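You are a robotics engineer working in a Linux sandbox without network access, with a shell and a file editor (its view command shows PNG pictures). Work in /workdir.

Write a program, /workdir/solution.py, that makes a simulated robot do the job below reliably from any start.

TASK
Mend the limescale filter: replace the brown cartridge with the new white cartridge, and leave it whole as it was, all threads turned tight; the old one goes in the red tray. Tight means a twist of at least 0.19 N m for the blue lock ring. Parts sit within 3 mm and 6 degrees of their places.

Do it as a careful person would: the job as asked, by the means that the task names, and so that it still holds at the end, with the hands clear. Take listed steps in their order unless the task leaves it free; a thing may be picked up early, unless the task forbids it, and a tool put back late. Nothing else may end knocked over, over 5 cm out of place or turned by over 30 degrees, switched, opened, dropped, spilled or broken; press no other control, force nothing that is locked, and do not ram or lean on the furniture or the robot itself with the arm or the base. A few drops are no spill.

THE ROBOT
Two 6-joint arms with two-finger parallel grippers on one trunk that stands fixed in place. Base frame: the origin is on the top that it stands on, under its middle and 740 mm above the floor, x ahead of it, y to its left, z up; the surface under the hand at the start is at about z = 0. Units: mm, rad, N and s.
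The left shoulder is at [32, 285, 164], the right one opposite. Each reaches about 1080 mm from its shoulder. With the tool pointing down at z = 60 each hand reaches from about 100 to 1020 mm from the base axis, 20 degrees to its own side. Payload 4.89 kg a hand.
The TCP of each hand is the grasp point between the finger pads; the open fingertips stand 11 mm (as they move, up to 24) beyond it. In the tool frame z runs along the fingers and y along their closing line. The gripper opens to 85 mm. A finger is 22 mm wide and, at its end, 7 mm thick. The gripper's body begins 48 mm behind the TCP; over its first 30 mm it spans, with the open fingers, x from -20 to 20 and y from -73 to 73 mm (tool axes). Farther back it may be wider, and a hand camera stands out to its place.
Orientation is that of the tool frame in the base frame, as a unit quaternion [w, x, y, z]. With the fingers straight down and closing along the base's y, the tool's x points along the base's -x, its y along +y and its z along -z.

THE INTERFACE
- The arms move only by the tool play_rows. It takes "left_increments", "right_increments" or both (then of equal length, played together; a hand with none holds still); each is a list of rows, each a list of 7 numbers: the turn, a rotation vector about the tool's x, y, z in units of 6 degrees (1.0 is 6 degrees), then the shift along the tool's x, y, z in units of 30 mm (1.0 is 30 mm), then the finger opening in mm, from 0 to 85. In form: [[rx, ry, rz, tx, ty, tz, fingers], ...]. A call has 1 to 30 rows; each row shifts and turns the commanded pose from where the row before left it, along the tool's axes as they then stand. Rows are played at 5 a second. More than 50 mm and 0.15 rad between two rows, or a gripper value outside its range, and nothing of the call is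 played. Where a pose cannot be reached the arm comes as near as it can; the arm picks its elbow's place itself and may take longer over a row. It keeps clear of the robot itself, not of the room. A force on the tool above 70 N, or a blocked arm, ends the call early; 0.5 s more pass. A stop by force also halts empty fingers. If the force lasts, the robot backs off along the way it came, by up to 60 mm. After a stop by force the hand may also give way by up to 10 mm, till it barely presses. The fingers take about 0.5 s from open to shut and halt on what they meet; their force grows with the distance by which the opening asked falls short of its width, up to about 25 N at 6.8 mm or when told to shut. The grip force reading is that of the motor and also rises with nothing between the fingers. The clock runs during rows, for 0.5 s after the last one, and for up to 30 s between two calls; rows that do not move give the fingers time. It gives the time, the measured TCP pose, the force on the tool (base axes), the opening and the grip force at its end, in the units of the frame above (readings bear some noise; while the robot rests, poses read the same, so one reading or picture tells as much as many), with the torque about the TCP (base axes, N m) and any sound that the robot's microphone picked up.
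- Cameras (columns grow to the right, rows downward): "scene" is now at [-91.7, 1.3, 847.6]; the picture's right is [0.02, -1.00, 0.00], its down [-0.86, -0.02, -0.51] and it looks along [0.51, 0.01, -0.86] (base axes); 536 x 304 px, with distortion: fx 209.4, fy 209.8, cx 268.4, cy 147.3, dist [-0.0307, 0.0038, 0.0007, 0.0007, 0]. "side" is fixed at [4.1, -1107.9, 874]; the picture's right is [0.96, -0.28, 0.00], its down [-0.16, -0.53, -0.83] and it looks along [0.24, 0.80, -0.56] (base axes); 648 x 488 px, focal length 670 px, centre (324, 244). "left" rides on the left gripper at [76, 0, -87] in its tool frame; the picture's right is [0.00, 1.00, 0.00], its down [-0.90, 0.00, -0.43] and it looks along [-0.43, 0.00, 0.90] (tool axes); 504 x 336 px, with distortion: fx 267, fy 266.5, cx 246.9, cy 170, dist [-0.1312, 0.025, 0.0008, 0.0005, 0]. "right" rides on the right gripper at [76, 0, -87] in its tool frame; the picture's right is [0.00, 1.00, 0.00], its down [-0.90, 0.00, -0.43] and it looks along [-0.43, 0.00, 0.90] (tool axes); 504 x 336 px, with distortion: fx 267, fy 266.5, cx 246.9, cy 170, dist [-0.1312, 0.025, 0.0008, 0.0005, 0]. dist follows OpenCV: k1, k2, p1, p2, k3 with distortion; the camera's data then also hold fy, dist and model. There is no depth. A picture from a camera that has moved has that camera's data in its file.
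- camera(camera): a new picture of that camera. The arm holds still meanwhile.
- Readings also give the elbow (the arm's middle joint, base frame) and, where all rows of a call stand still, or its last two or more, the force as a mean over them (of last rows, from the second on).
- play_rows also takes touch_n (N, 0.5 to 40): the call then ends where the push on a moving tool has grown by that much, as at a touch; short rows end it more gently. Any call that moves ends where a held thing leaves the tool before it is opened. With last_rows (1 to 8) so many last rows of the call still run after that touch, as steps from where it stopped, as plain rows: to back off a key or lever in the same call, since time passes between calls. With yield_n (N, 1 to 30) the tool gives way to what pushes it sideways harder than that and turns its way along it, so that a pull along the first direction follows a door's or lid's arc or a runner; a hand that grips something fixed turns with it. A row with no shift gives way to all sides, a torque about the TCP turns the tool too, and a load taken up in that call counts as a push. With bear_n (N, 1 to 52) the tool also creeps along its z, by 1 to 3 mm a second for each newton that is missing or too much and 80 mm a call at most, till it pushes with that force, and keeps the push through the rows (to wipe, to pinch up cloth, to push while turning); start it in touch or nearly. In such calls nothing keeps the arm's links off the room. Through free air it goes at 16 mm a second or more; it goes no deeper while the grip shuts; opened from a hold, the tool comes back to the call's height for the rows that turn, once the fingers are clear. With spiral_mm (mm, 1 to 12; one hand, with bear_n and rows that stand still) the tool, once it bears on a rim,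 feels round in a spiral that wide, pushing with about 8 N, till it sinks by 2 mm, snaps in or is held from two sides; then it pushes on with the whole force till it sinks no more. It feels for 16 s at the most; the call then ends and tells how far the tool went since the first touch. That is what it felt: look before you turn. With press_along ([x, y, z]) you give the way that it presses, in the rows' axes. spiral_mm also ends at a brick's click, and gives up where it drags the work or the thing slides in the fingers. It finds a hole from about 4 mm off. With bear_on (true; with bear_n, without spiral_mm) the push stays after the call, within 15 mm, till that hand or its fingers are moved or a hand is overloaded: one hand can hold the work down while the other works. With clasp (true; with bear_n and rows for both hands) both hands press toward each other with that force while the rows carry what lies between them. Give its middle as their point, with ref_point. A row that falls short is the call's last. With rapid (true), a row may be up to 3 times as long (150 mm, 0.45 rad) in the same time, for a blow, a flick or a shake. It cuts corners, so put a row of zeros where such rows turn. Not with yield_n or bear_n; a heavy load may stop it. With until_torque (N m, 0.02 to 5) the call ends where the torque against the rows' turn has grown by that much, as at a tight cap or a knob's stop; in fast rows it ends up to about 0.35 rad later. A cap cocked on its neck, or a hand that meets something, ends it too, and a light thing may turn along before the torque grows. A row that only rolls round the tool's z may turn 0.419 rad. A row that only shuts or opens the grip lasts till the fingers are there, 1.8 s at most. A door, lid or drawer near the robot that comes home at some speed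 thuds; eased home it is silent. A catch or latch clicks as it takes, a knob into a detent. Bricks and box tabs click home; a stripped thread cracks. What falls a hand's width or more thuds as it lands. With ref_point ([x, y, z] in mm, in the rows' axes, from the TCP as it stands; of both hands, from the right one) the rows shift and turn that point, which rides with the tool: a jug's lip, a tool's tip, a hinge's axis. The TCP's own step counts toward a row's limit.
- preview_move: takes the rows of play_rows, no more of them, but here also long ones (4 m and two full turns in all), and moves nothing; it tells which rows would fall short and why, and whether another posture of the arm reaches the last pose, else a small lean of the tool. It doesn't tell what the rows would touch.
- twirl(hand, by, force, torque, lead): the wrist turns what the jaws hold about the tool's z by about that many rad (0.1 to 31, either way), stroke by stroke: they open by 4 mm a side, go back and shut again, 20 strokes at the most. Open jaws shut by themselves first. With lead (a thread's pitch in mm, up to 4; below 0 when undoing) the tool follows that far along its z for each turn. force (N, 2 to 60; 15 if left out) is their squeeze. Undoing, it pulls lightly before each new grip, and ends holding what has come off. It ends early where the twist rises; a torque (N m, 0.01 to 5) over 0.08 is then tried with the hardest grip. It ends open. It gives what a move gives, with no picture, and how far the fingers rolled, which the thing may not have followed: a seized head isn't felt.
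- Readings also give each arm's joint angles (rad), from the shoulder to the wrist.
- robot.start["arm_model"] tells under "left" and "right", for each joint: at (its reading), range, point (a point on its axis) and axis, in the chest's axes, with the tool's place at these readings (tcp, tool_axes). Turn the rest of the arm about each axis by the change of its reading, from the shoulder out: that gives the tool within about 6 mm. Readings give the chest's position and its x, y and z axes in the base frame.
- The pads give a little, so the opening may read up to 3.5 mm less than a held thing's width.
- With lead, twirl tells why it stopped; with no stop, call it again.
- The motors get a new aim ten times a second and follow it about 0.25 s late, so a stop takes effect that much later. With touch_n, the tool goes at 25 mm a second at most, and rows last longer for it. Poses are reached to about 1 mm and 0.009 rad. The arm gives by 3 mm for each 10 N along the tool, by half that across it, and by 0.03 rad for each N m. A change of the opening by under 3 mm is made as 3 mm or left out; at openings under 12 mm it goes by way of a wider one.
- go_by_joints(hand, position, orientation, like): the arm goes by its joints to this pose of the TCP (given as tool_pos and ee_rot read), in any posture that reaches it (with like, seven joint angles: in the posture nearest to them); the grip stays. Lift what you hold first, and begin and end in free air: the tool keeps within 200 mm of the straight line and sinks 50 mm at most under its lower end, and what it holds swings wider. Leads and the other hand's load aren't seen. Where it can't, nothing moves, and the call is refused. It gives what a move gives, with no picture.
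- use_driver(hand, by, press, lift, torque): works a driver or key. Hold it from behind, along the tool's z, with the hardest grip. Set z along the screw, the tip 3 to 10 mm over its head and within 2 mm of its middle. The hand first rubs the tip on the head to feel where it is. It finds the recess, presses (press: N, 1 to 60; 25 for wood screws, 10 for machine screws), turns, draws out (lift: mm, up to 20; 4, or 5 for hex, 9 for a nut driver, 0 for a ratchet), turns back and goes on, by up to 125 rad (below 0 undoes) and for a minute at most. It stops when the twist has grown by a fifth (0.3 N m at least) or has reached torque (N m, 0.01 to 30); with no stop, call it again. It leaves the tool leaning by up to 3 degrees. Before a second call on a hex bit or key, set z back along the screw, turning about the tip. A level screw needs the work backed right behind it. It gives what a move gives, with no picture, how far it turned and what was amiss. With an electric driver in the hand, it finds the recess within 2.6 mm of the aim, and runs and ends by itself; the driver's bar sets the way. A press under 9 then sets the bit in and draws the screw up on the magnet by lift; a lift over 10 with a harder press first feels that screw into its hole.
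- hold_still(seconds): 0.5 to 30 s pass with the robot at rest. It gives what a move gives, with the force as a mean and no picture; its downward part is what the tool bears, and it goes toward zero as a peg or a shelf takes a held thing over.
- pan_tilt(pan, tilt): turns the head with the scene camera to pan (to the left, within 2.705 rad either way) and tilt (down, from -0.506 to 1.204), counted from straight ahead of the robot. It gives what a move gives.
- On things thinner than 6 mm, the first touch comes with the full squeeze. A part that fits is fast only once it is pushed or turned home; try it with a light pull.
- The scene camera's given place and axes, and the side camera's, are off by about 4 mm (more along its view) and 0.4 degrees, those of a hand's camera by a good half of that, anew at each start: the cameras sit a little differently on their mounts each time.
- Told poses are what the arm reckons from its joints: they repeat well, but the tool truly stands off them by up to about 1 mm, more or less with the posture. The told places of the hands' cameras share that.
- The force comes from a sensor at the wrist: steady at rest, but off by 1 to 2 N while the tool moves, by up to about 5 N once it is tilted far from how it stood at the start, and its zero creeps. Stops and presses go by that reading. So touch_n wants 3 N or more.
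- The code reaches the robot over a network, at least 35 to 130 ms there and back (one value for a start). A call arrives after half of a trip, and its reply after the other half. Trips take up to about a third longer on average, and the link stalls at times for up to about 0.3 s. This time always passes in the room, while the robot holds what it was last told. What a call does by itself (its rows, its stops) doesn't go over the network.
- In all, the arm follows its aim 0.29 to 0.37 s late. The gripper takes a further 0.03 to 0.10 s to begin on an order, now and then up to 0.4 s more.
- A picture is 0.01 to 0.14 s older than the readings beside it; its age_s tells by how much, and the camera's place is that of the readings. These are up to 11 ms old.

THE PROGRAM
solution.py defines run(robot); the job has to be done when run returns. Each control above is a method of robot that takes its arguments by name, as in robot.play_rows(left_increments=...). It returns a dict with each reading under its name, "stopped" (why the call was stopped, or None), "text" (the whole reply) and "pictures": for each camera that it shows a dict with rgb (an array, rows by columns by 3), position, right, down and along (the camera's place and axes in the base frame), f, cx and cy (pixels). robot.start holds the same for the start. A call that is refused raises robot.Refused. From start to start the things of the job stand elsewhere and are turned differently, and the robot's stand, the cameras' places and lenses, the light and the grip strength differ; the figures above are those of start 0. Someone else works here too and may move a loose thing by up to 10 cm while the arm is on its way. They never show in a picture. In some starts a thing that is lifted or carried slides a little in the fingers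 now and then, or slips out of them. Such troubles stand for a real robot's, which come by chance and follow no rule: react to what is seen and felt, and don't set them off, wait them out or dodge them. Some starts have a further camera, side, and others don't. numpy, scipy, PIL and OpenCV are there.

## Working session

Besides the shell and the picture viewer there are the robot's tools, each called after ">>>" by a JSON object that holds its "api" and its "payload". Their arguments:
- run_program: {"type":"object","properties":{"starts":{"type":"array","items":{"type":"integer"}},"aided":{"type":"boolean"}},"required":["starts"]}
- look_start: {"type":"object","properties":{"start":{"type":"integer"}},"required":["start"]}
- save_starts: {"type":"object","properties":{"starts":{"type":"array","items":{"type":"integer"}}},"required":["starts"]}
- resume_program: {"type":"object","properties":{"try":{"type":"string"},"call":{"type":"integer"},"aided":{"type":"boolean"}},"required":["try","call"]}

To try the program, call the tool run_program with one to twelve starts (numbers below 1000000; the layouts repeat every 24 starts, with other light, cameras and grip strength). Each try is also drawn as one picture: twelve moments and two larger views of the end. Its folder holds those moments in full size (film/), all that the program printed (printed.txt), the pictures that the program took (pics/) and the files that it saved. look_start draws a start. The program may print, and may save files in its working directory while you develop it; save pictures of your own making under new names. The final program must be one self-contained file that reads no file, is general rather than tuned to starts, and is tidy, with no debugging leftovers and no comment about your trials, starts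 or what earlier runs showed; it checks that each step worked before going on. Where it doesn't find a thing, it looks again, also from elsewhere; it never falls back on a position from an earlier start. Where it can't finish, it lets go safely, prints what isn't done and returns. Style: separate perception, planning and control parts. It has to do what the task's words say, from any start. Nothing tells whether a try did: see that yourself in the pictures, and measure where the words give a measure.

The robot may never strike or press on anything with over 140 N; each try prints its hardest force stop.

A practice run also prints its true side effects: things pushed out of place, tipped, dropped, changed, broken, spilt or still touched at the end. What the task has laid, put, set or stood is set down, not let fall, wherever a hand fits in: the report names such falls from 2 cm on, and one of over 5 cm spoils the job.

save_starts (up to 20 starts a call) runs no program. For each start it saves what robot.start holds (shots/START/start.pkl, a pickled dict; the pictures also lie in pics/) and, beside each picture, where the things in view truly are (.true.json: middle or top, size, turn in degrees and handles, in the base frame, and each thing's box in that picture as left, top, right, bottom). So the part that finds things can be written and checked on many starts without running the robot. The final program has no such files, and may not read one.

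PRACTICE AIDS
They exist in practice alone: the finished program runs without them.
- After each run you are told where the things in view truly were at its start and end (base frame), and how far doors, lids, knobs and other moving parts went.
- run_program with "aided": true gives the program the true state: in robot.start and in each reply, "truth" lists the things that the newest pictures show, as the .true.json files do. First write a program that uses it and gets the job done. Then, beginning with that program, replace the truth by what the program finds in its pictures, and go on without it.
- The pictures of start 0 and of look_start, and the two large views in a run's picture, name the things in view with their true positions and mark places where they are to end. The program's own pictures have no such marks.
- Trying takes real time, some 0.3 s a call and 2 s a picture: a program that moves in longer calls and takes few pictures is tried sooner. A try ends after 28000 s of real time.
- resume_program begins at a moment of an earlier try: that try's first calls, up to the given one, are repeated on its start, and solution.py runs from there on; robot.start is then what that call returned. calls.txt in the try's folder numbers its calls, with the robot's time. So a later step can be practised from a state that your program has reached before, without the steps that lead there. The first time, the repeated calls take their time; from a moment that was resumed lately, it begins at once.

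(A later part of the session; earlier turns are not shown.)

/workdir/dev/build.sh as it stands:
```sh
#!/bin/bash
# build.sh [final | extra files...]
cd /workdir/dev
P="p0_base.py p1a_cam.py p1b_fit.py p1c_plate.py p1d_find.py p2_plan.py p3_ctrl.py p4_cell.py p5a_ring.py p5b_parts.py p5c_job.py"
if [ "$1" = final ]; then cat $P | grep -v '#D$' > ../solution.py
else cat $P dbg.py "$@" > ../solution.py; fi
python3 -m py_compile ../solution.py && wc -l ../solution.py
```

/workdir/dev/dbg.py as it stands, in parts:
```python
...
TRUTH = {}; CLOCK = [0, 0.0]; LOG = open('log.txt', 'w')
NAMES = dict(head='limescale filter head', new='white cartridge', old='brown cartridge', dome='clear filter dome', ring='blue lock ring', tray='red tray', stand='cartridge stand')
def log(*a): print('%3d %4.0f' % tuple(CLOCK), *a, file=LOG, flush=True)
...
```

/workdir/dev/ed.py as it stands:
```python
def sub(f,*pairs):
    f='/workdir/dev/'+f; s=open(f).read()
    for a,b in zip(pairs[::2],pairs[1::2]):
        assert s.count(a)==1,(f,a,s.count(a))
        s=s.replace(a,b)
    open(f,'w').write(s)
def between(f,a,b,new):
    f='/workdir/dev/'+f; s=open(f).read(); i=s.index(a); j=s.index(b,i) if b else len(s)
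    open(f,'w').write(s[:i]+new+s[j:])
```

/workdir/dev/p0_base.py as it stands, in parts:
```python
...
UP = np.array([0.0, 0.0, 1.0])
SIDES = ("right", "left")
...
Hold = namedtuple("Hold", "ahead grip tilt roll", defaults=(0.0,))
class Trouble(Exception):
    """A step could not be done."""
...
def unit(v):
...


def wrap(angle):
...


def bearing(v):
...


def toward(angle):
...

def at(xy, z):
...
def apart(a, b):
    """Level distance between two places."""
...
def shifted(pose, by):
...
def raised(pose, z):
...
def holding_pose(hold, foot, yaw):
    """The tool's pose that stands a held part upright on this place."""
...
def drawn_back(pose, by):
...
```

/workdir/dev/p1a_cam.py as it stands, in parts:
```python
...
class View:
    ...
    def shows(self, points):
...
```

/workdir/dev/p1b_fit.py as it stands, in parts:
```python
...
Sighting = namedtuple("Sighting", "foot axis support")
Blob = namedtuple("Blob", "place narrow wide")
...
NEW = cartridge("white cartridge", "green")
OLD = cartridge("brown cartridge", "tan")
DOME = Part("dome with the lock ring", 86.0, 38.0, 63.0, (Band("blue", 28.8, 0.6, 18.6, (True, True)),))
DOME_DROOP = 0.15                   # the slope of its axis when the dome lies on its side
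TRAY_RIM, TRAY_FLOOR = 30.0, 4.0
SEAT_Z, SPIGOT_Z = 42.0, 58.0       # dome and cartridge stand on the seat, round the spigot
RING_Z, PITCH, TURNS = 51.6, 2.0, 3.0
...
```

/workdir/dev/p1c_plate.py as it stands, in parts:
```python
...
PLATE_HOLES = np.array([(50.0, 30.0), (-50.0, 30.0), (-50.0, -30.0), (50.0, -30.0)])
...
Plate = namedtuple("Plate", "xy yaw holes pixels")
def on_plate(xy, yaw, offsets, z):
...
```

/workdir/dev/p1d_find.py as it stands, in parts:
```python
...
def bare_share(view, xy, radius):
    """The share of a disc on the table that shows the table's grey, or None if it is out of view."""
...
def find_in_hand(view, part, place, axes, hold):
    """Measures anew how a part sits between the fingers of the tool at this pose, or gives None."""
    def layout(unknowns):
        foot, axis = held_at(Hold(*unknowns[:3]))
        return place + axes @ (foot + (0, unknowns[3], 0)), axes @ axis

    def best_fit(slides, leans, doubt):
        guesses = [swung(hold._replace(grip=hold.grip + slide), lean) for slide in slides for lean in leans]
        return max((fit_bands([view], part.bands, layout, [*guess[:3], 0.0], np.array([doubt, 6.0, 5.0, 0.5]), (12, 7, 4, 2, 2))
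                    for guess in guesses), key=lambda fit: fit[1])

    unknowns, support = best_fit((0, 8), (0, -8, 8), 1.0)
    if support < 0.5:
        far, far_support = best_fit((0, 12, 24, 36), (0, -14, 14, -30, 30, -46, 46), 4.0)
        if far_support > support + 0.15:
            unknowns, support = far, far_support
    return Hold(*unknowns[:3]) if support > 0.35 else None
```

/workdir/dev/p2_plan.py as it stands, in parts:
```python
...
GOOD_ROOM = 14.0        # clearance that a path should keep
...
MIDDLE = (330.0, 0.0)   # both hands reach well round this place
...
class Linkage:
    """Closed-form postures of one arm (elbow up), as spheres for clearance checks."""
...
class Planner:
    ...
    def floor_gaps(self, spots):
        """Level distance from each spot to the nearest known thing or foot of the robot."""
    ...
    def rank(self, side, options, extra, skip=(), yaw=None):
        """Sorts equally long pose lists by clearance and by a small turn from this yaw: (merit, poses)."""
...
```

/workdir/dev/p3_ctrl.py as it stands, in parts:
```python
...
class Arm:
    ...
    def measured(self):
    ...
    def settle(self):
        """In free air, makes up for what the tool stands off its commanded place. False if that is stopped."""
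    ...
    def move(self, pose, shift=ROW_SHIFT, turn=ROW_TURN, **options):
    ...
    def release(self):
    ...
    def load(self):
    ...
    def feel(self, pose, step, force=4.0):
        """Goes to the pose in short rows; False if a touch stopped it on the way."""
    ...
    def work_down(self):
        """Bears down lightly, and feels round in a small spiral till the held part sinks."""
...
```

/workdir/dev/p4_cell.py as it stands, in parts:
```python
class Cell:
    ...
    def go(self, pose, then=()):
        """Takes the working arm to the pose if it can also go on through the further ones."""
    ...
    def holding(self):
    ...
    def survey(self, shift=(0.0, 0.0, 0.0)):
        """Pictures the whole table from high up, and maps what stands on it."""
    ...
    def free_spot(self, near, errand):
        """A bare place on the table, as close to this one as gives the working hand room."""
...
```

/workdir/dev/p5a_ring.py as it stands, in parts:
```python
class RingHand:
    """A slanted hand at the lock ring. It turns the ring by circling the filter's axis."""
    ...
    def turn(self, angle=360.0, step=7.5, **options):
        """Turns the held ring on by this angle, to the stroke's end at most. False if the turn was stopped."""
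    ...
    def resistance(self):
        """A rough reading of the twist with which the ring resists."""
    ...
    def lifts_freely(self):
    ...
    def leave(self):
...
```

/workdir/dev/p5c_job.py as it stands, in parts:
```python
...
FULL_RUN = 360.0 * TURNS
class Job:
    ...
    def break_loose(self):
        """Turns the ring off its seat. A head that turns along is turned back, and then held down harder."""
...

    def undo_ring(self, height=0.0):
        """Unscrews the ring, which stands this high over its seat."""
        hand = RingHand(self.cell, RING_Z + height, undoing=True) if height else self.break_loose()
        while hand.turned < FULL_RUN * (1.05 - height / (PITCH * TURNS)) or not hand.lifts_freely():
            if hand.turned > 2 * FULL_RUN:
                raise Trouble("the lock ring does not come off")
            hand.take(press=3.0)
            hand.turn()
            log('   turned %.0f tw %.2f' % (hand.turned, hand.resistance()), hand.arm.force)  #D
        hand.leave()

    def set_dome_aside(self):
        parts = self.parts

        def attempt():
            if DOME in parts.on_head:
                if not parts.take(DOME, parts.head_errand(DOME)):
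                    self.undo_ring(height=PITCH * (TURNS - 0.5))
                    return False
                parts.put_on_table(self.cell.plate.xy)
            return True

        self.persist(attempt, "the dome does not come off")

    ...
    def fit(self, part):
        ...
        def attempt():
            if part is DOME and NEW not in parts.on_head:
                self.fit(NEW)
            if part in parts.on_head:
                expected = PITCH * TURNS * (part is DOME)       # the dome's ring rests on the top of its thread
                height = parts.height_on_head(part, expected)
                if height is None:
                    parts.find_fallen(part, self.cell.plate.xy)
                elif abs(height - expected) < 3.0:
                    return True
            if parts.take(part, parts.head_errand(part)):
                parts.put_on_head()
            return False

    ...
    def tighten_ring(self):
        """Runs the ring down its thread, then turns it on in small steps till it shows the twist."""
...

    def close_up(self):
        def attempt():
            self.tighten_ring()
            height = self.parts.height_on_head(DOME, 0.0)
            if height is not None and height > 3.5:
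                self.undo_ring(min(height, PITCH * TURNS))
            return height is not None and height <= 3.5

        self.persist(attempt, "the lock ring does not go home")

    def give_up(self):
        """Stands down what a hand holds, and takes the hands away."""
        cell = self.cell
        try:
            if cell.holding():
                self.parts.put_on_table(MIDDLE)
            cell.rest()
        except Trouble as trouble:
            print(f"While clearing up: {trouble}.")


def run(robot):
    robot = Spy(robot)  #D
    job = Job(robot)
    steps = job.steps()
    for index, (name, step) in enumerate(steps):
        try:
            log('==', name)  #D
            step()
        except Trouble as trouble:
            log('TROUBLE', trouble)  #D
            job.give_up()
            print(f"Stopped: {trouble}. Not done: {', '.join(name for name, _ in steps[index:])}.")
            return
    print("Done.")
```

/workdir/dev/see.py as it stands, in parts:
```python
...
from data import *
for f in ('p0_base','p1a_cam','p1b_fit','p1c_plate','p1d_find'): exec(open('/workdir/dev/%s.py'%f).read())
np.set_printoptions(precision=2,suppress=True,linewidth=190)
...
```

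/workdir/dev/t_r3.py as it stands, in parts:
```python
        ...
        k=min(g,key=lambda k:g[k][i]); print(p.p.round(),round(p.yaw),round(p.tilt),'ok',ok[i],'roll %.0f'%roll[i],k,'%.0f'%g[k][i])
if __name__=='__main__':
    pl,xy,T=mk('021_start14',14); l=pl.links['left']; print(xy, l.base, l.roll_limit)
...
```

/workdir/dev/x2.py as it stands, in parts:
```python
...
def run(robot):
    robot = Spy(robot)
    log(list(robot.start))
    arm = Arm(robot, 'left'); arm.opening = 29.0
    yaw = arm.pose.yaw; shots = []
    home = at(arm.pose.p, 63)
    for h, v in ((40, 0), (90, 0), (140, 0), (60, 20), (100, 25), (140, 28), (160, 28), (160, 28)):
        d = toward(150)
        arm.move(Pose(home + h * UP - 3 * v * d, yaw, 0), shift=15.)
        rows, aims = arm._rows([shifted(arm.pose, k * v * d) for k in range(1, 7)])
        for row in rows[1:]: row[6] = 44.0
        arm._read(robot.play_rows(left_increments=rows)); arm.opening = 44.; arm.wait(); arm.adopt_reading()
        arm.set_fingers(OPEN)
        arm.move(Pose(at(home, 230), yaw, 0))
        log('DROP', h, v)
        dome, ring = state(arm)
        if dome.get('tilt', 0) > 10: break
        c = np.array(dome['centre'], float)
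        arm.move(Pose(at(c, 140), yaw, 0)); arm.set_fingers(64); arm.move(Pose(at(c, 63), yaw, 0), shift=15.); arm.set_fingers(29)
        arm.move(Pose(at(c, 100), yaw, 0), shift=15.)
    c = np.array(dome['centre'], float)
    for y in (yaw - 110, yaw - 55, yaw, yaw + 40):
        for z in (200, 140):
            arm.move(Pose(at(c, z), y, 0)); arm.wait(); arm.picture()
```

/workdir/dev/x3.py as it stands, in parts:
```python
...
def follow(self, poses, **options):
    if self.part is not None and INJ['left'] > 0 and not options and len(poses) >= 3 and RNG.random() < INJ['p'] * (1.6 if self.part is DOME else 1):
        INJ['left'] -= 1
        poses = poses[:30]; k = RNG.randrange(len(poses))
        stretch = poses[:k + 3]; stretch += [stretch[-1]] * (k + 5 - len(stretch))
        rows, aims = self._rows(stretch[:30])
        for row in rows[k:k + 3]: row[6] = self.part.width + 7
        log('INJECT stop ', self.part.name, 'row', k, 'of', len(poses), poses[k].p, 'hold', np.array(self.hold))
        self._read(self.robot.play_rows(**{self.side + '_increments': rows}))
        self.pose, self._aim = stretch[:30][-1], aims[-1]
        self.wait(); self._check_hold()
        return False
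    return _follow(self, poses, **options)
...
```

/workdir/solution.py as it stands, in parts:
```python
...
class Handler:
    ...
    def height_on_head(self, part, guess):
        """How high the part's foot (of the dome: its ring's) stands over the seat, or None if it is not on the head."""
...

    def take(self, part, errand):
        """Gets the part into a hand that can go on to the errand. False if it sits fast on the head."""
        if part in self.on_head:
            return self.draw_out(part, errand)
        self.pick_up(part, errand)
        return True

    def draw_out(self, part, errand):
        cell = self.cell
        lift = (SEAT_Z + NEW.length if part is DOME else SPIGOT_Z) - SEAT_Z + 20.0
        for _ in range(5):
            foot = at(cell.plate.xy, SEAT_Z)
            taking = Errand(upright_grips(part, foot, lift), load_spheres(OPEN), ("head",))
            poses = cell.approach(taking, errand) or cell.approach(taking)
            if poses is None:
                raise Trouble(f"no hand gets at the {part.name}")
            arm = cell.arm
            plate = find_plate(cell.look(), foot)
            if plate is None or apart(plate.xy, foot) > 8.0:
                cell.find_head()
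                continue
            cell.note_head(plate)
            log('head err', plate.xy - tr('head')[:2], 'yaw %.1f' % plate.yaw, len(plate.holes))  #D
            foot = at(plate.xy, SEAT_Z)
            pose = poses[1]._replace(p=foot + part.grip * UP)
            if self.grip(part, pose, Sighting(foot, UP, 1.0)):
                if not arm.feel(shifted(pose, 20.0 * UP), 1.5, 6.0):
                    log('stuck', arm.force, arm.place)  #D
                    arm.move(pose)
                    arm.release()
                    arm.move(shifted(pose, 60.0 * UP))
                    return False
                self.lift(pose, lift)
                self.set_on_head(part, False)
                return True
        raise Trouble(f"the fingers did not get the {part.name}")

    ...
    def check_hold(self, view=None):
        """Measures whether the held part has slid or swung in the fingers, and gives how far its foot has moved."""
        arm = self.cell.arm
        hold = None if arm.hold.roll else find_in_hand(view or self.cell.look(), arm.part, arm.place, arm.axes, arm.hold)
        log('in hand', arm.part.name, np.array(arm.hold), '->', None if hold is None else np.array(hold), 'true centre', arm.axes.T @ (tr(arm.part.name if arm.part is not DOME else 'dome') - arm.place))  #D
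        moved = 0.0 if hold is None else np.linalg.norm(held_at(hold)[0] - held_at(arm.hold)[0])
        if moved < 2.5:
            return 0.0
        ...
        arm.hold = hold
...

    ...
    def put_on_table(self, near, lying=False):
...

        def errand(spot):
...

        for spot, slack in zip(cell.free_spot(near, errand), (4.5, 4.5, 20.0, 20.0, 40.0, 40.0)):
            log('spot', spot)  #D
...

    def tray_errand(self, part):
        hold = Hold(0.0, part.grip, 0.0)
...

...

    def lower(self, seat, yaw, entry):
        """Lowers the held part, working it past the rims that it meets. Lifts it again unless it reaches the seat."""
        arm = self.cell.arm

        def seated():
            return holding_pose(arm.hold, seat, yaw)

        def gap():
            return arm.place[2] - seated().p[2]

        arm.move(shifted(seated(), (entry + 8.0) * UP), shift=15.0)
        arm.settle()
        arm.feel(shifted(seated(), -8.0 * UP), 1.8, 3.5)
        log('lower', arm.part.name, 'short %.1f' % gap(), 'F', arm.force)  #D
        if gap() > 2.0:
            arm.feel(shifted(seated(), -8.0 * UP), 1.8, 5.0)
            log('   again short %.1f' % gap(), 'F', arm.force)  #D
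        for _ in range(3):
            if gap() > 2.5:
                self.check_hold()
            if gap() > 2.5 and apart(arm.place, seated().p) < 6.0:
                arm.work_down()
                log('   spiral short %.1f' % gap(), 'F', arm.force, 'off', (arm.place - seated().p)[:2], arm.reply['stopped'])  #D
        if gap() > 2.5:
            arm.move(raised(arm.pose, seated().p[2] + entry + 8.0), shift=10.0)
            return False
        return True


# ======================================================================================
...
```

```bash
cd /workdir/dev && python3 - <<'EOF'
from ed import *
between('p1d_find.py','    unknowns, support = best_fit((0, 8), (0, -8, 8), 1.0)','    return Hold(*unknowns[:3]) if','''    unknowns, support = best_fit((0, 8), (0,), 1.0)
    if support < 0.55:
        far, far_support = best_fit((0, 12, 24, 36), (0, -8, 8, -16, 16, -30, 30, -46, 46), 4.0)
        if far_support > support + 0.15:
            unknowns, support = far, far_support
''')
sub('p5b_parts.py','        if moved < 2.5:','        if moved < 3.0:')
between('p5b_parts.py','    def lower(self, seat, yaw, entry):',None,'''    def lower(self, seat, yaw, entry):
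        """Lowers the held part, working it past the rims that it meets. Lifts it again unless it stays on the head."""
        arm = self.cell.arm

        def seated():
            return holding_pose(arm.hold, seat, yaw)

        def gap():
            return arm.place[2] - seated().p[2]

        arm.move(shifted(seated(), (entry + 8.0) * UP), shift=15.0)
        arm.settle()
        arm.feel(shifted(seated(), -8.0 * UP), 1.8, 3.5)
        log('lower', arm.part.name, 'short %.1f' % gap(), 'F', arm.force)  #D
        if gap() > 2.0:
            arm.feel(shifted(seated(), -8.0 * UP), 1.8, 5.0)
            log('   again short %.1f' % gap(), 'F', arm.force)  #D
        for _ in range(3):
            # A ring that rests on its thread no longer tells where the dome is.
            if gap() > 3.5 + PITCH * TURNS * (arm.part is DOME):
                self.check_hold()
            if gap() > 3.5 and apart(arm.place, seated().p) < 6.0:
                arm.work_down()
                log('   spiral short %.1f' % gap(), 'F', arm.force, 'off', (arm.place - seated().p)[:2], arm.reply['stopped'])  #D
        if gap() <= 3.5 or not self.comes_off():
            return True
        arm.move(raised(arm.pose, max(arm.pose.p[2], seated().p[2] + entry + 8.0)), shift=10.0)
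        return False
''')
sub('p5b_parts.py','''                if not arm.feel(shifted(pose, 20.0 * UP), 1.5, 6.0):
                    log('stuck', arm.force, arm.place)  #D
                    arm.move(pose)
                    arm.release()
''','''                if not self.comes_off():
                    arm.release()
''','''    def take(self, part, errand):''','''    def comes_off(self):
        """Draws the held part up a little. If it would take the head along, eases it down again and gives False."""
        arm = self.cell.arm
        start = arm.measured()
        if arm.feel(shifted(arm.pose, 22.0 * UP), 1.5, 8.0):
            return True
        log('stuck', arm.force, arm.place)  #D
        arm.move(raised(arm.pose, start.p[2]))
        return False

    def take(self, part, errand):''')
between('p5c_job.py','    def undo_ring(self, height=0.0):','    def set_dome_aside','''    def undo_ring(self, height=0.0):
        """Unscrews the ring from this height over its seat. A ring that has come free must not be pressed: it binds."""
        hand = RingHand(self.cell, RING_Z + height, undoing=True) if height else self.break_loose()
        run = FULL_RUN * (1.0 - height / (PITCH * TURNS))
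        while hand.turned < run - 100.0:
            hand.take(press=3.0)
            hand.turn(run - 50.0 - hand.turned)
            log('   turned %.0f tw %.2f' % (hand.turned, hand.resistance()), hand.arm.force)  #D
        while hand.turned < run + 40.0 or not hand.lifts_freely():
            if hand.turned > run + FULL_RUN:
                raise Trouble("the lock ring does not come off")
            hand.take(press=0.0)
            hand.turn(max(run + 60.0 - hand.turned, 60.0))
            log('   lightly %.0f tw %.2f' % (hand.turned, hand.resistance()), hand.arm.force, 'yaws', [TRUTH[NAMES[k]]['yaw'] for k in ('head', 'ring') if NAMES[k] in TRUTH])  #D
        hand.leave()

''')
sub('p5c_job.py','self.undo_ring(height=PITCH * (TURNS - 0.5))','self.undo_ring(height=PITCH * TURNS)')
between('p5c_job.py','    def close_up(self):','    def give_up','''    def close_up(self):
        """Tightens the ring. One that gets tight above its place is undone, and the dome is seated anew."""
        for _ in range(3):
            self.tighten_ring()
            height = self.parts.height_on_head(DOME, 0.0)
            if height is not None and height <= 3.5:
                return
            if height is not None:
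                self.undo_ring(min(height, PITCH * TURNS))
                self.set_dome_aside()
            self.fit(DOME)
        raise Trouble("the lock ring does not go home")

''')
EOF
grep -n "def free_spot" -A 18 p4_cell.py
```

```text
204:    def free_spot(self, near, errand):
205-        """A bare place on the table, as close to this one as gives the working hand room."""
206-        sights = []
207-        spots = [at(middle, 0) + r * toward(a) for middle in (near, self.plate.xy)
208-                 for r in (0, 50, 100, 130, 160, 200, 250) for a in range(0, 360, 15 if r else 360)]
209-        for spot, gap in zip(spots, self.planner.floor_gaps(spots)):
210-            if gap > 45:
211-                shares = [share for view in self.overview[1:] for share in [bare_share(view, spot, 45)] if share is not None]
212-                if shares:
213-                    sights.append((min(gap, 85) - 0.1 * apart(spot, near) + 300 * min(np.median(shares), 0.97), spot))
214-        for _, spot in sorted(sights, key=lambda sight: -sight[0])[:40]:
215-            ranks = self.planner.rank(self.arm.side, *errand(spot))
216-            if len(ranks) >= 4 and ranks[3][0] > GOOD_ROOM:
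217-                yield spot
```

```bash
cd /workdir/dev && python3 - <<'EOF'
from ed import *
sub('p5b_parts.py','1.5, 8.0):','1.5, 6.0):','cell.free_spot(near, errand)','cell.free_spots(near, errand)')
sub('p5c_job.py','elif abs(height - expected) < 3.0:','elif height < expected + 3.0:')
between('p4_cell.py','    def free_spot(self, near, errand):',None,'''    def free_spots(self, near, errand):
        """Bare places on the table for the working hand's errand: the roomy ones near this place first."""
        sights, cramped = [], []
        spots = [at(middle, 0) + r * toward(a) for middle in (near, self.plate.xy)
                 for r in (0, 50, 100, 130, 160, 200, 250) for a in range(0, 360, 15 if r else 360)]
        for spot, gap in zip(spots, self.planner.floor_gaps(spots)):
            shares = [share for view in self.overview[1:] for share in [bare_share(view, spot, 45)] if share is not None]
            if gap > 45 and shares and np.median(shares) > 0.75:
                sights.append((min(gap, 85) - 0.1 * apart(spot, near) + 300 * min(np.median(shares), 0.97), spot))
        for _, spot in sorted(sights, key=lambda sight: -sight[0]):
            ranks = self.planner.rank(self.arm.side, *errand(spot))
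            if len(ranks) >= 4 and ranks[3][0] > GOOD_ROOM:
                yield spot
            elif ranks and ranks[0][0] > 6.0:
                cramped.append(spot)
        yield from cramped
''')
between('p5c_job.py','    def give_up(self):','def run(robot):','''    def give_up(self):
        """Stands down what a hand holds, at worst right where it is, and takes the hands away."""
        cell = self.cell
        for step in (lambda: cell.holding() and self.parts.put_on_table(MIDDLE),
                     lambda: cell.holding() and self.parts.put_down_here(), cell.rest):
            try:
                step()
            except Trouble as trouble:
                print(f"While clearing up: {trouble}.")


''')
sub('p5b_parts.py','''    def tray_errand(self, part):''','''    def put_down_here(self):
        """Lowers the held part onto whatever lies beneath it, and lets go."""
        arm = self.cell.arm
        arm.feel(raised(arm.pose, 0.0), 4.0)
        arm.release()
        arm.feel(drawn_back(arm.pose, 60.0), 4.0, 6.0)

    def tray_errand(self, part):''')
EOF
./build.sh; ls ../shots | head -30; python3 - <<'EOF'
import pickle,glob,json
s=pickle.load(open(sorted(glob.glob('/workdir/shots/*/start.pkl'))[0],'rb')); print(s.keys())
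for d in sorted(glob.glob('/workdir/shots/*'),key=lambda d:int(d.split('/')[-1])):
    s=pickle.load(open(d+'/start.pkl','rb')); T={}
    for f in glob.glob(d+'/pics/*.true.json'):
        j=json.load(open(f)); 
        for t in (j if isinstance(j,list) else j.get('things',[])): T[t['name']]=t
    g=lambda k:(T[k].get('centre'),T[k].get('yaw')) if k in T else None
    print(d.split('/')[-1],g('limescale filter head'),g('white cartridge'),g('red tray'),g('limescale filter leaflet'),g('cartridge stand'))
EOF
ls /workdir/runs/*/survey.pkl | wc -l
```

```text
2024 ../solution.py
0
1
10
11
12
13
14
15
16
17
18
19
2
20
21
22
23
3
4
5
6
7
8
9
dict_keys(['stopped', 'text', 'time', 'left_tool_pos', 'left_ee_rot', 'left_force', 'left_wrist_torque', 'left_opening', 'left_grip_force', 'left_joint angles', 'left_elbow', 'right_tool_pos', 'right_ee_rot', 'right_force', 'right_wrist_torque', 'right_opening', 'right_grip_force', 'right_joint angles', 'right_elbow', 'chest position', 'chest axes', 'head pan, tilt', 'pictures', 'arm_model'])
0 ([227.0, -33.0, 29.0], -127.0) ([229.0, 181.0, 46.0], -122.0) ([277.0, -233.0, 15.0], -75.0) ([550.0, -278.0, 133.0], -75.0) ([276.0, 214.0, 10.0], -93.0)
1 ([277.0, 5.0, 29.0], -86.0) ([248.0, 211.0, 46.0], -2.0) ([237.0, -218.0, 15.0], -75.0) ([495.0, -370.0, 133.0], -81.0) ([212.0, 240.0, 10.0], -90.0)
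2 ([244.0, 21.0, 29.0], -117.0) ([185.0, 265.0, 14.0], 147.0) None ([416.0, -358.0, 133.0], -90.0) None
3 ([174.0, 39.0, 29.0], -67.0) ([220.0, 312.0, 14.0], 27.0) ([275.0, -156.0, 15.0], -60.0) ([542.0, -322.0, 133.0], -96.0) None
4 ([396.0, -114.0, 29.0], -14.0) ([262.0, 186.0, 46.0], 66.0) ([287.0, -302.0, 15.0], -93.0) ([612.0, -382.0, 133.0], -90.0) ([245.0, 203.0, 10.0], -72.0)
5 ([291.0, -65.0, 29.0], -177.0) ([214.0, 170.0, 46.0], 166.0) None ([509.0, -349.0, 133.0], -91.0) None
6 ([251.0, 40.0, 29.0], -117.0) ([384.0, 296.0, 14.0], -24.0) ([360.0, -305.0, 15.0], -85.0) ([611.0, -327.0, 133.0], -75.0) ([314.0, 217.0, 10.0], -98.0)
7 ([226.0, 48.0, 29.0], -141.0) ([263.0, 204.0, 46.0], -146.0) ([354.0, -249.0, 15.0], -116.0) ([631.0, -352.0, 133.0], -86.0) None
8 ([263.0, 20.0, 29.0], -96.0) ([350.0, 274.0, 14.0], -15.0) ([375.0, -283.0, 15.0], -62.0) ([632.0, -311.0, 133.0], -97.0) None
9 ([130.0, -24.0, 29.0], -98.0) ([112.0, 120.0, 46.0], -165.0) None ([475.0, -367.0, 133.0], -96.0) None
10 ([270.0, 8.0, 29.0], -36.0) ([294.0, 229.0, 46.0], -50.0) ([317.0, -269.0, 15.0], -107.0) ([564.0, -365.0, 133.0], -78.0) None
11 ([452.0, -92.0, 29.0], -123.0) ([369.0, 252.0, 38.0], -57.0) None ([644.0, -373.0, 133.0], -89.0) ([281.0, 204.0, 10.0], -122.0)
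12 ([235.0, 96.0, 29.0], -152.0) ([309.0, 263.0, 46.0], -70.0) ([278.0, -247.0, 15.0], -66.0) ([589.0, -259.0, 133.0], -85.0) ([262.0, 268.0, 10.0], -84.0)
13 ([219.0, 83.0, 29.0], -115.0) ([234.0, 242.0, 46.0], 162.0) None ([506.0, -298.0, 133.0], -101.0) None
14 ([77.0, -125.0, 29.0], 133.0) ([310.0, -118.0, 14.0], 40.0) None None ([397.0, -164.0, 10.0], 129.0)
15 ([306.0, -38.0, 29.0], -82.0) ([227.0, 228.0, 14.0], 68.0) ([292.0, -271.0, 15.0], -107.0) ([627.0, -422.0, 133.0], -87.0) ([311.0, 172.0, 10.0], -105.0)
16 ([175.0, 74.0, 29.0], -28.0) ([152.0, 219.0, 46.0], -38.0) None ([419.0, -329.0, 133.0], -87.0) None
17 ([210.0, -87.0, 29.0], -66.0) ([254.0, 242.0, 46.0], -1.0) ([243.0, -288.0, 15.0], -68.0) ([521.0, -353.0, 133.0], -98.0) ([259.0, 188.0, 10.0], -54.0)
18 ([225.0, 40.0, 29.0], -36.0) ([201.0, 232.0, 46.0], 60.0) ([227.0, -246.0, 15.0], -81.0) ([487.0, -397.0, 133.0], -86.0) None
19 ([297.0, -36.0, 29.0], -60.0) ([245.0, 271.0, 38.0], 59.0) None ([479.0, -363.0, 133.0], -86.0) ([181.0, 224.0, 10.0], -109.0)
20 ([250.0, 23.0, 29.0], -106.0) ([112.0, 113.0, 14.0], 161.0) None ([464.0, -360.0, 133.0], -96.0) ([177.0, 186.0, 10.0], -114.0)
21 ([169.0, 20.0, 29.0], -118.0) ([293.0, 182.0, 14.0], -93.0) None ([504.0, -359.0, 133.0], -94.0) None
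22 ([212.0, 85.0, 29.0], -134.0) ([196.0, 276.0, 46.0], -175.0) ([251.0, -166.0, 15.0], -94.0) ([527.0, -317.0, 133.0], -84.0) ([224.0, 271.0, 10.0], -114.0)
23 ([238.0, 82.0, 29.0], -135.0) ([225.0, 283.0, 46.0], 33.0) None ([494.0, -339.0, 133.0], -96.0) None
38
```

```bash
cd /workdir/dev && cat > sim.py <<'EOF'
"""Kinematic stand-in for the robot: exercises planning and job logic on random layouts."""
import sys,pickle,glob,json,time,traceback
P="p0_base p1a_cam p1b_fit p1c_plate p1d_find p2_plan p3_ctrl p4_cell p5a_ring p5b_parts p5c_job".split()
src=''.join(open('/workdir/dev/%s.py'%f).read() for f in P)
src='\n'.join(l for l in src.split('\n') if not l.endswith('#D'))
open('/tmp/simsrc.py','w').write(src); exec(compile(src,'/tmp/simsrc.py','exec'))
np.set_printoptions(precision=0,suppress=True,linewidth=200)
M=np.array([[0,1,0],[-.902,0,-.431],[-.431,0,.902]])
TOPS={}
for f in sorted(glob.glob('/workdir/runs/*/survey.pkl')):
    TOPS[int(f.split('start')[1].split('/')[0])%24]=pickle.load(open(f,'rb'))[-1]
def truth(k):
    T={}
    for f in glob.glob('/workdir/shots/%d/pics/*.true.json'%k):
        j=json.load(open(f))
        for t in (j if isinstance(j,list) else j.get('things',[])): T[t['name']]=t
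    return T
class Fake:
    class Refused(Exception): pass
    def __init__(s,seed,p_slip,p_move,verbose):
        s.r=r=np.random.default_rng(seed); s.verbose=verbose; s.k=k=r.choice([k for k in TOPS if k!=14]); T=truth(k)
        s.start=pickle.load(open('/workdir/shots/%d/start.pkl'%k,'rb')); tops=TOPS[k]
        for n,rad in (('limescale filter head',90),('white cartridge',55)):
            tops=tops[np.linalg.norm(tops[:,:2]-T[n]['centre'][:2],axis=1)>rad]
        s.tops=tops[~((tops[:,2]<60)&(tops[:,1]<-60)&(tops[:,0]<470)&(tops[:,1]>-400))]
        s.solid=cKDTree(s.tops[:,:2]); s.parts={}; s.head=s.tray=None
        s.head=s.spot((110,460),(-130,110),80); s.yaw=r.uniform(-180,180)
        s.tray=s.spot((200,400),(-320,-130),85,far=165)
        xy=s.spot((100,400),(100,320),25,far=115)
        s.parts={OLD:(at(s.head,SEAT_Z),UP),DOME:(at(s.head,SEAT_Z),UP),NEW:s.lying(NEW,xy) if r.random()<.4 else (at(xy,8),UP)}
        s.ring=0.; s.arm={}; s.t=0; s.calls=0; s.p_slip,s.p_move=p_slip,p_move; s.events=[]; s.moves=1; s.slips=2
        for side in SIDES:
            w,x,y,z=s.start[side+'_ee_rot']
            s.arm[side]=dict(p=np.array(s.start[side+'_tool_pos'],float),A=Rotation.from_quat([x,y,z,w]).as_matrix(),w=85.,held=None)
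        s.links={side:Linkage(s.start,side) for side in SIDES}
        s.desc='L%d head %s %.0f tray %s new %s %s'%(k,s.head,s.yaw,s.tray,xy,'up' if s.parts[NEW][1][2]>.9 else 'lying %.0f'%bearing(s.parts[NEW][1]))
    def free(s,xy,rad,far,but=None):
        others=[(s.head,far-0)]*(s.head is not None and but!='head')+[(s.tray,rad+80)]*(s.tray is not None and but!='tray')+[(f+a*p.length/2,rad+45) for p,(f,a) in s.parts.items() if p is not but and not (but=='head' and apart(f,s.head)<1)]
        return s.solid.query(xy[:2])[0]>rad+10 and all(apart(xy,o)>d for o,d in others) and apart(xy,(0,0))>rad+55 and min(apart(xy,(60,420)),apart(xy,(60,-420)))>rad+110 and xy[0]>60
    def spot(s,xs,ys,rad,far=0):
        for _ in range(2000):
            xy=np.array([s.r.uniform(*xs),s.r.uniform(*ys)])
            if s.free(xy,rad,far): return xy
        raise RuntimeError('no layout')
    def near(s,xy,lo,hi,rad,far,but):
        for i in range(3000):
            q=np.array(xy[:2])+toward(s.r.uniform(0,360))[:2]*s.r.uniform(lo,hi+i//10)
            if s.free(q,rad,far,but): return q
    def lying(s,part,xy):
        a=toward(s.r.uniform(-180,180))
        if part is DOME: a=unit(a-DOME_DROOP*UP); return at(xy,28.8)-unit(a*(1,1,0))*33-9.6*a,a
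        return at(xy,14)-a*38,a
    def say(s,*a):
        s.events.append(' '.join(map(str,a)))
        if s.verbose: print('      *',s.calls,*a)
    def reply(s,stopped=None,text=''):
        d=dict(stopped=stopped,text=text,time=s.t); s.calls+=1
        if s.calls>3000: raise RuntimeError('endless')
        for side,a in s.arm.items():
            x,y,z,w=Rotation.from_matrix(a['A']).as_quat(); tq=.45*(a['held']=='ring' and s.ring<=0 and s.closing)
            d.update({side+'_ee_rot':[w,x,y,z],side+'_tool_pos':a['p'].copy(),side+'_force':[0,0,0],side+'_wrist_torque':[0,0,tq],side+'_opening':a['w']})
        return d
    closing=False
    def support(s,foot): return SEAT_Z if apart(foot,s.head)<3 else TRAY_FLOOR if apart(foot,s.tray)<50 else 0.
    def lowest(s,part,f,a):
        r=part.width/2*math.sqrt(max(0,1-a[2]**2)); return min(f[2],(f+a*part.length)[2])-r
    def play_rows(s,touch_n=None,until_torque=None,**k):
        side='left' if 'left_increments' in k else 'right'; a=s.arm[side]; rows=k[side+'_increments']
        if s.moves and len(rows)>5 and s.calls>100 and s.r.random()<s.p_move: s.disturb()
        slip_at=s.r.integers(len(rows)) if s.slips and len(rows)>2 and not touch_n and s.r.random()<s.p_slip else -1
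        for i,row in enumerate(rows):
            s.t+=.2; p0,A0=a['p'],a['A']
            assert np.linalg.norm(row[3:6])*30<50.1 and np.linalg.norm(row[:3])*6<8.6,row
            a['p']=p0+A0@(np.array(row[3:6])*30); a['A']=A0@Rotation.from_rotvec(np.radians(np.array(row[:3])*6)).as_matrix()
            h=a['held']
            if h=='ring':
                d=wrap(bearing(a['A'][:,1])-bearing(A0[:,1])); s.ring=min(1080,max(0,s.ring+d)); s.closing|=d<-1
            elif h:
                part,f,ax=h; f,ax=a['p']+a['A']@f,a['A']@ax; s.parts[part]=(f,ax); low=s.lowest(part,f,ax)-s.support(f)
                if touch_n and low<0 and a['p'][2]<p0[2]:
                    a['p']=a['p']-low*UP; s.parts[part]=(f-low*UP,ax); return s.reply('touch')
                if i==slip_at and low>5:
                    s.slips-=1; q=s.near(f,0,60,30,100,part); s.parts[part]=s.lying(part,q) if s.r.random()<.7 else (at(q,0),UP)
                    a['held']=None; a['w']=row[6]; s.say('slip',part.name[:5],q,'lying %.0f'%bearing(s.parts[part][1]) if s.parts[part][1][2]<.9 else 'up'); return s.reply('left the tool')
            if h and row[6]>a['w']:
                if h!='ring':
                    part=h[0]; f,ax=s.parts[part]
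                    if ax[2]>.95: s.parts[part]=(at(f,s.support(f)),UP)
                    else:
                        m=f+ax*part.length/2; b=unit(ax*(1,1,0))
                        if part is DOME: b=unit(b-DOME_DROOP*UP); s.parts[part]=(at(f+9.6*ax,28.8)-9.6*b,b)
                        else: s.parts[part]=(at(m,14)-38*b,b)
                a['held']=None
            if not a['held']:
                if row[6]<a['w']:
                    if abs(row[6]-49)<.1 and apart(a['p'],s.head)<12: a['held']='ring'; a['w']=57.; continue
                    for part in (DOME,NEW,OLD):
                        f,ax=s.parts[part]; end=abs(ax@a['A'][:,1])>.7; w=part.length if end else part.width
                        d=a['p']-f; al=d@ax
                        if abs(row[6]-(w-9))<.1 and 0<al<part.length and np.linalg.norm(d-al*ax)<25:
                            a['held']=(part,a['A'].T@(f-a['p']),a['A'].T@ax); a['w']=w-1; break
                if not a['held']: a['w']=row[6]
        s.t+=.5
        return s.reply()
    def disturb(s):
        held=[a['held'] for a in s.arm.values() if a['held']]
        if any(a['p'][2]<130 for a in s.arm.values()): return
        names=['tray','head']+[p for p in s.parts if apart(s.parts[p][0],s.head)>1 and apart(s.parts[p][0],s.tray)>60 and not any(h[0] is p for h in held if h!='ring')]
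        n=names[s.r.integers(len(names))]; s.moves-=1
        if n in('tray','head'):
            old=getattr(s,n); q=s.near(old,40,100,80,165,n)
            if q is None: return
            for p,(f,a) in s.parts.items():
                if apart(f,old)<50 and f[2]<45: s.parts[p]=(f+at(q-old,0),a)
            setattr(s,n,q)
        else:
            f,a=s.parts[n]; q=s.near(f,40,100,30,115,n); s.parts[n]=(at(q,f[2] if a[2]<.9 else 0),a)
        s.say('moved',getattr(n,'name',n)[:5],q)
    def preview_move(s,**k): return dict(text='')
    def hold_still(s,seconds): s.t+=seconds; return s.reply()
    def pan_tilt(s,**k): return s.reply()
    def camera(s,camera):
        s.calls+=1; a=s.arm.get(camera) or s.arm['left']; ax=M@a['A'].T
        pic=dict(rgb=np.zeros((336,504,3),np.uint8),f=267,cx=247,cy=170,position=a['p']+a['A']@(76,0,-87),right=ax[0],down=ax[1],along=ax[2])
        return dict(pictures={camera:pic})
def sees(view,pts): return view.shows(pts).all() and view.place[2]<620
def f_part(view,part,near,reach=170):
    f,a=R.parts[part]
    if any(x['held'] and x['held'][0] is part for x in R.arm.values()): return None
    return Sighting(f,a,.8) if apart(f,near)<reach and sees(view,[f,f+a*part.length]) else None
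find_cartridge=f_part
def find_dome(view,near): return f_part(view,DOME,near)
def find_standing_dome(view,near,reach=170,z=0): return f_part(view,DOME,near)
def find_plate(view,near,half=190):
    return Plate(R.head.copy(),R.yaw,np.arange(4),None) if apart(near,R.head)<half and view.shows(on_plate(R.head,R.yaw,PLATE_HOLES,5)).sum()>=3 else None
def fit_plate(views,plates,with_mount=False): return plates[0],np.zeros(6),.3
def find_tray(view,near,reach=220): return Blob(at(R.tray,30),130,130) if apart(near,R.tray)<reach and sees(view,[at(R.tray,30)+65*toward(a) for a in range(0,360,90)]) else None
def foot_height(view,part,xy,guess):
    f,a=R.parts[part]; return (f[2]+(R.ring/180 if part is DOME else 0),.8) if apart(f,xy)<3 and a[2]>.9 else (0,0)
def find_in_hand(view,part,place,axes,hold): return hold
def stereo_points(*a): return np.zeros((0,3))
def height_map(points):
    extra=[(*R.tray+65*toward(a)[:2],30) for a in range(0,360,15)]+[(*(f+a*l)[:2],(f+a*l)[2]+10) for p,(f,a) in R.parts.items() for l in (0,p.length)]
    return np.vstack([R.tops,extra])
def likely_places(views,tops,colour,z,*_):
    if views[0] is not R.seen[0]: R.seen=(views[0],dict(brass=R.head.copy(),red=R.tray.copy(),**{p.bands[0].colour:f for p,(f,a) in R.parts.items()}))
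    return [at(R.seen[1][colour],z)]
def bare_share(view,xy,radius):
    if not view.shows([at(xy,0)+radius*toward(a) for a in range(0,360,90)]).all(): return None
    return float(R.solid.query(xy[:2])[0]>radius)
if __name__=='__main__':
    lo,hi,ps,pm=int(sys.argv[1]),int(sys.argv[2]),float(sys.argv[3]),float(sys.argv[4]); verbose=len(sys.argv)>5
    import builtins; bad=0
    if verbose:
        for cls,names in ((Handler,'pick_up stand_up put_on_table put_on_head put_in_tray draw_out recover find_part set_down'),(Cell,'use survey')):
            for n in names.split():
                def w(f,n):
                    def g(self,*a,**k):
                        builtins.print(R.calls,n,[getattr(x,'name',x if isinstance(x,(str,np.ndarray)) else '') for x in a],k); return f(self,*a,**k)
                    return g
                setattr(cls,n,w(getattr(cls,n),n))
    for seed in range(lo,hi):
        try: R=Fake(seed,ps,pm,verbose)
        except RuntimeError: continue
        R.seen=(None,); out=[]; print=lambda *a:out.append(' '.join(map(str,a))); t=time.time()
        try: run(R)
        except Exception: out.append(traceback.format_exc()[-700:])
        print=builtins.print
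        ok=out==['Done.'] and apart(R.parts[NEW][0],R.head)<1 and apart(R.parts[DOME][0],R.head)<1 and apart(R.parts[OLD][0],R.tray)<50 and R.ring==0
        bad+=not ok
        print(seed,'ok ' if ok else 'BAD','%d calls %.0fs cpu %.0fs'%(R.calls,R.t,time.time()-t),*([] if ok and not verbose else [R.desc,R.events,out]),flush=True)
    print('bad',bad)
EOF
timeout 500 python3 sim.py 0 4 0 0
```

```text
0 ok  380 calls 503s cpu 2s
1 ok  371 calls 506s cpu 2s
2 ok  367 calls 488s cpu 2s
bad 0
```

```bash
cd /workdir/dev && export OMP_NUM_THREADS=1 OPENBLAS_NUM_THREADS=1; (timeout 560 python3 sim.py 4 150 0 0 > /tmp/s1.txt &  timeout 560 python3 sim.py 200 320 0.04 0.02 > /tmp/s2.txt; wait); grep -c ok /tmp/s1.txt /tmp/s2.txt; grep -h -v " ok " /tmp/s1.txt /tmp/s2.txt | cut -c1-420; sort -k7 -t' ' /tmp/s2.txt | awk '{print $NF}' | sort -n | tail -3
```

```text
/tmp/s1.txt:127
/tmp/s2.txt:102
74 BAD 242 calls 397s cpu 4s L4 head [344.   6.] 9 tray [ 358. -316.] new [146. 298.] lying -107 [] ['Stopped: no hand gets at the white cartridge. Not done: fit the white cartridge, put the dome back, tighten the lock ring, clear the hands.']
bad 1
236 BAD 242 calls 365s cpu 5s L7 head [367. -34.] 35 tray [ 222. -208.] new [158. 285.] lying -56 ['slip dome  [ 435. -110.] lying 14'] ['Stopped: no hand gets at the white cartridge. Not done: fit the white cartridge, put the dome back, tighten the lock ring, clear the hands.']
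bad 1
5s
6s
6s
```

```bash
cd /workdir/dev && export OMP_NUM_THREADS=1; python3 sim.py 74 75 0 0 v | tail -12 | cut -c1-250; python3 sim.py 236 237 0.04 0.02 v | tail -9 | cut -c1-250
```

```text
189 draw_out ['brown cartridge', ''] {}
189 use ['right'] {}
199 put_in_tray [] {}
201 set_down [array([ 358., -316.,    4.]), '', ''] {}
207 use ['right'] {}
210 pick_up ['white cartridge', ''] {}
210 stand_up ['white cartridge', '', ''] {}
210 use ['left'] {}
232 put_on_table [array([157., 335.,  14.])] {'lying': False}
232 set_down [array([237., 473.,   0.]), ''] {'lying': False, 'slack': 4.5}
74 BAD 242 calls 397s cpu 4s L4 head [344.   6.] 9 tray [ 358. -316.] new [146. 298.] lying -107 [] ['Stopped: no hand gets at the white cartridge. Not done: fit the white cartridge, put the dome back, tighten the lock ring, clear the hands.']
bad 1
216 set_down [array([ 222., -208.,    4.]), '', ''] {}
222 use ['right'] {}
225 pick_up ['white cartridge', ''] {}
225 stand_up ['white cartridge', '', ''] {}
225 use ['right'] {}
233 put_on_table [array([136., 316.,  14.])] {'lying': False}
233 set_down [array([236., 489.,   0.]), ''] {'lying': False, 'slack': 4.5}
236 BAD 242 calls 365s cpu 5s L7 head [367. -34.] 35 tray [ 222. -208.] new [158. 285.] lying -56 ['slip dome  [ 435. -110.] lying 14'] ['      * 188 slip dome  [ 435. -110.] lying 14', 'Stopped: no hand gets at the white cartridge. Not done: fit the
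bad 1
```

```bash
cd /workdir/dev && grep -n "def ways_down" -B2 -A 55 p5b_parts.py
```

```text
230-        return Hold(0.0, (foot + axis * arm.part.length / 2)[2] + arm.part.width / 2, 0.0) if lying else arm.hold
231-
232:    def ways_down(self, place, lift, lying):
233-        """Ways to put the held part on a place; a lying one is laid so that the hand can stand it up from there."""
234-        planner, arm = self.cell.planner, self.cell.arm
235-
236-        def can_stand_up(pose):
237-            foot, axis = (tool_axes(pose.yaw, pose.tilt) @ vector for vector in held_at(arm.hold))
238-            grips = lying_grips(arm.part, pose.p + foot, axis, SLANTED)
239-            return any(merit > GOOD_ROOM + 3 for merit, _ in planner.rank(arm.side, grips, load_spheres(OPEN)))
240-
241-        return [way for way in set_downs(self.stance(lying), place, lift) if not lying or can_stand_up(way[1])]
242-
243-    def set_down(self, place, lift, skip=(), lying=False, slack=4.5):
244-        """Lowers the held part onto this place and lets go. False unless it comes to rest, at most `slack` too high."""
245-        cell, arm = self.cell, self.cell.arm
246-        part = arm.part
247-        poses = cell.reach(self.ways_down(place, lift, lying), skip)
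248-        if poses is None:
249-            return False
250-        above = poses[0]
251-        self.check_hold()
252-        down = holding_pose(self.stance(lying), place, above.yaw)
253-        arm.move(shifted(down, (lift - 15.0) * UP), shift=15.0)
254-        touched = not arm.feel(shifted(down, -34.0 * UP), 2.0, 3.0)
255-        log('set down', part.name, touched, 'dz %.1f' % (arm.place[2] - down.p[2]), arm.force)  #D
256-        if touched and arm.place[2] > down.p[2] + 3.0:
257-            self.check_hold()
258-        if not touched or arm.place[2] > holding_pose(self.stance(lying), place, above.yaw).p[2] + slack + 4.5 * lying:
259-            arm.move(above, shift=15.0)
260-            return False
261-        foot, axis = held_at(arm.hold)
262-        self.note(part, Sighting(arm.place + arm.axes @ foot, arm.axes @ axis, 0.0))
263-        arm.release()
264-        arm.move(drawn_back(arm.pose, 60.0), shift=15.0)
265-        return True
266-
267-    def put_on_table(self, near, lying=False):
268-        cell, arm = self.cell, self.cell.arm
269-
270-        def errand(spot):
271-            return Errand(self.ways_down(spot, 40.0, lying), arm.load(), ())
272-
273-        for spot, slack in zip(cell.free_spots(near, errand), (4.5, 4.5, 20.0, 20.0, 40.0, 40.0)):
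274-            log('spot', spot)  #D
275-            if self.set_down(spot, 40.0, lying=lying, slack=slack):
276-                return
277-        raise Trouble(f"there is no free place for the {arm.part.name}")
278-
279-    def put_down_here(self):
280-        """Lowers the held part onto whatever lies beneath it, and lets go."""
281-        arm = self.cell.arm
282-        arm.feel(raised(arm.pose, 0.0), 4.0)
283-        arm.release()
284-        arm.feel(drawn_back(arm.pose, 60.0), 4.0, 6.0)
285-
286-    def tray_errand(self, part):
287-        hold = Hold(0.0, part.grip, 0.0)
```

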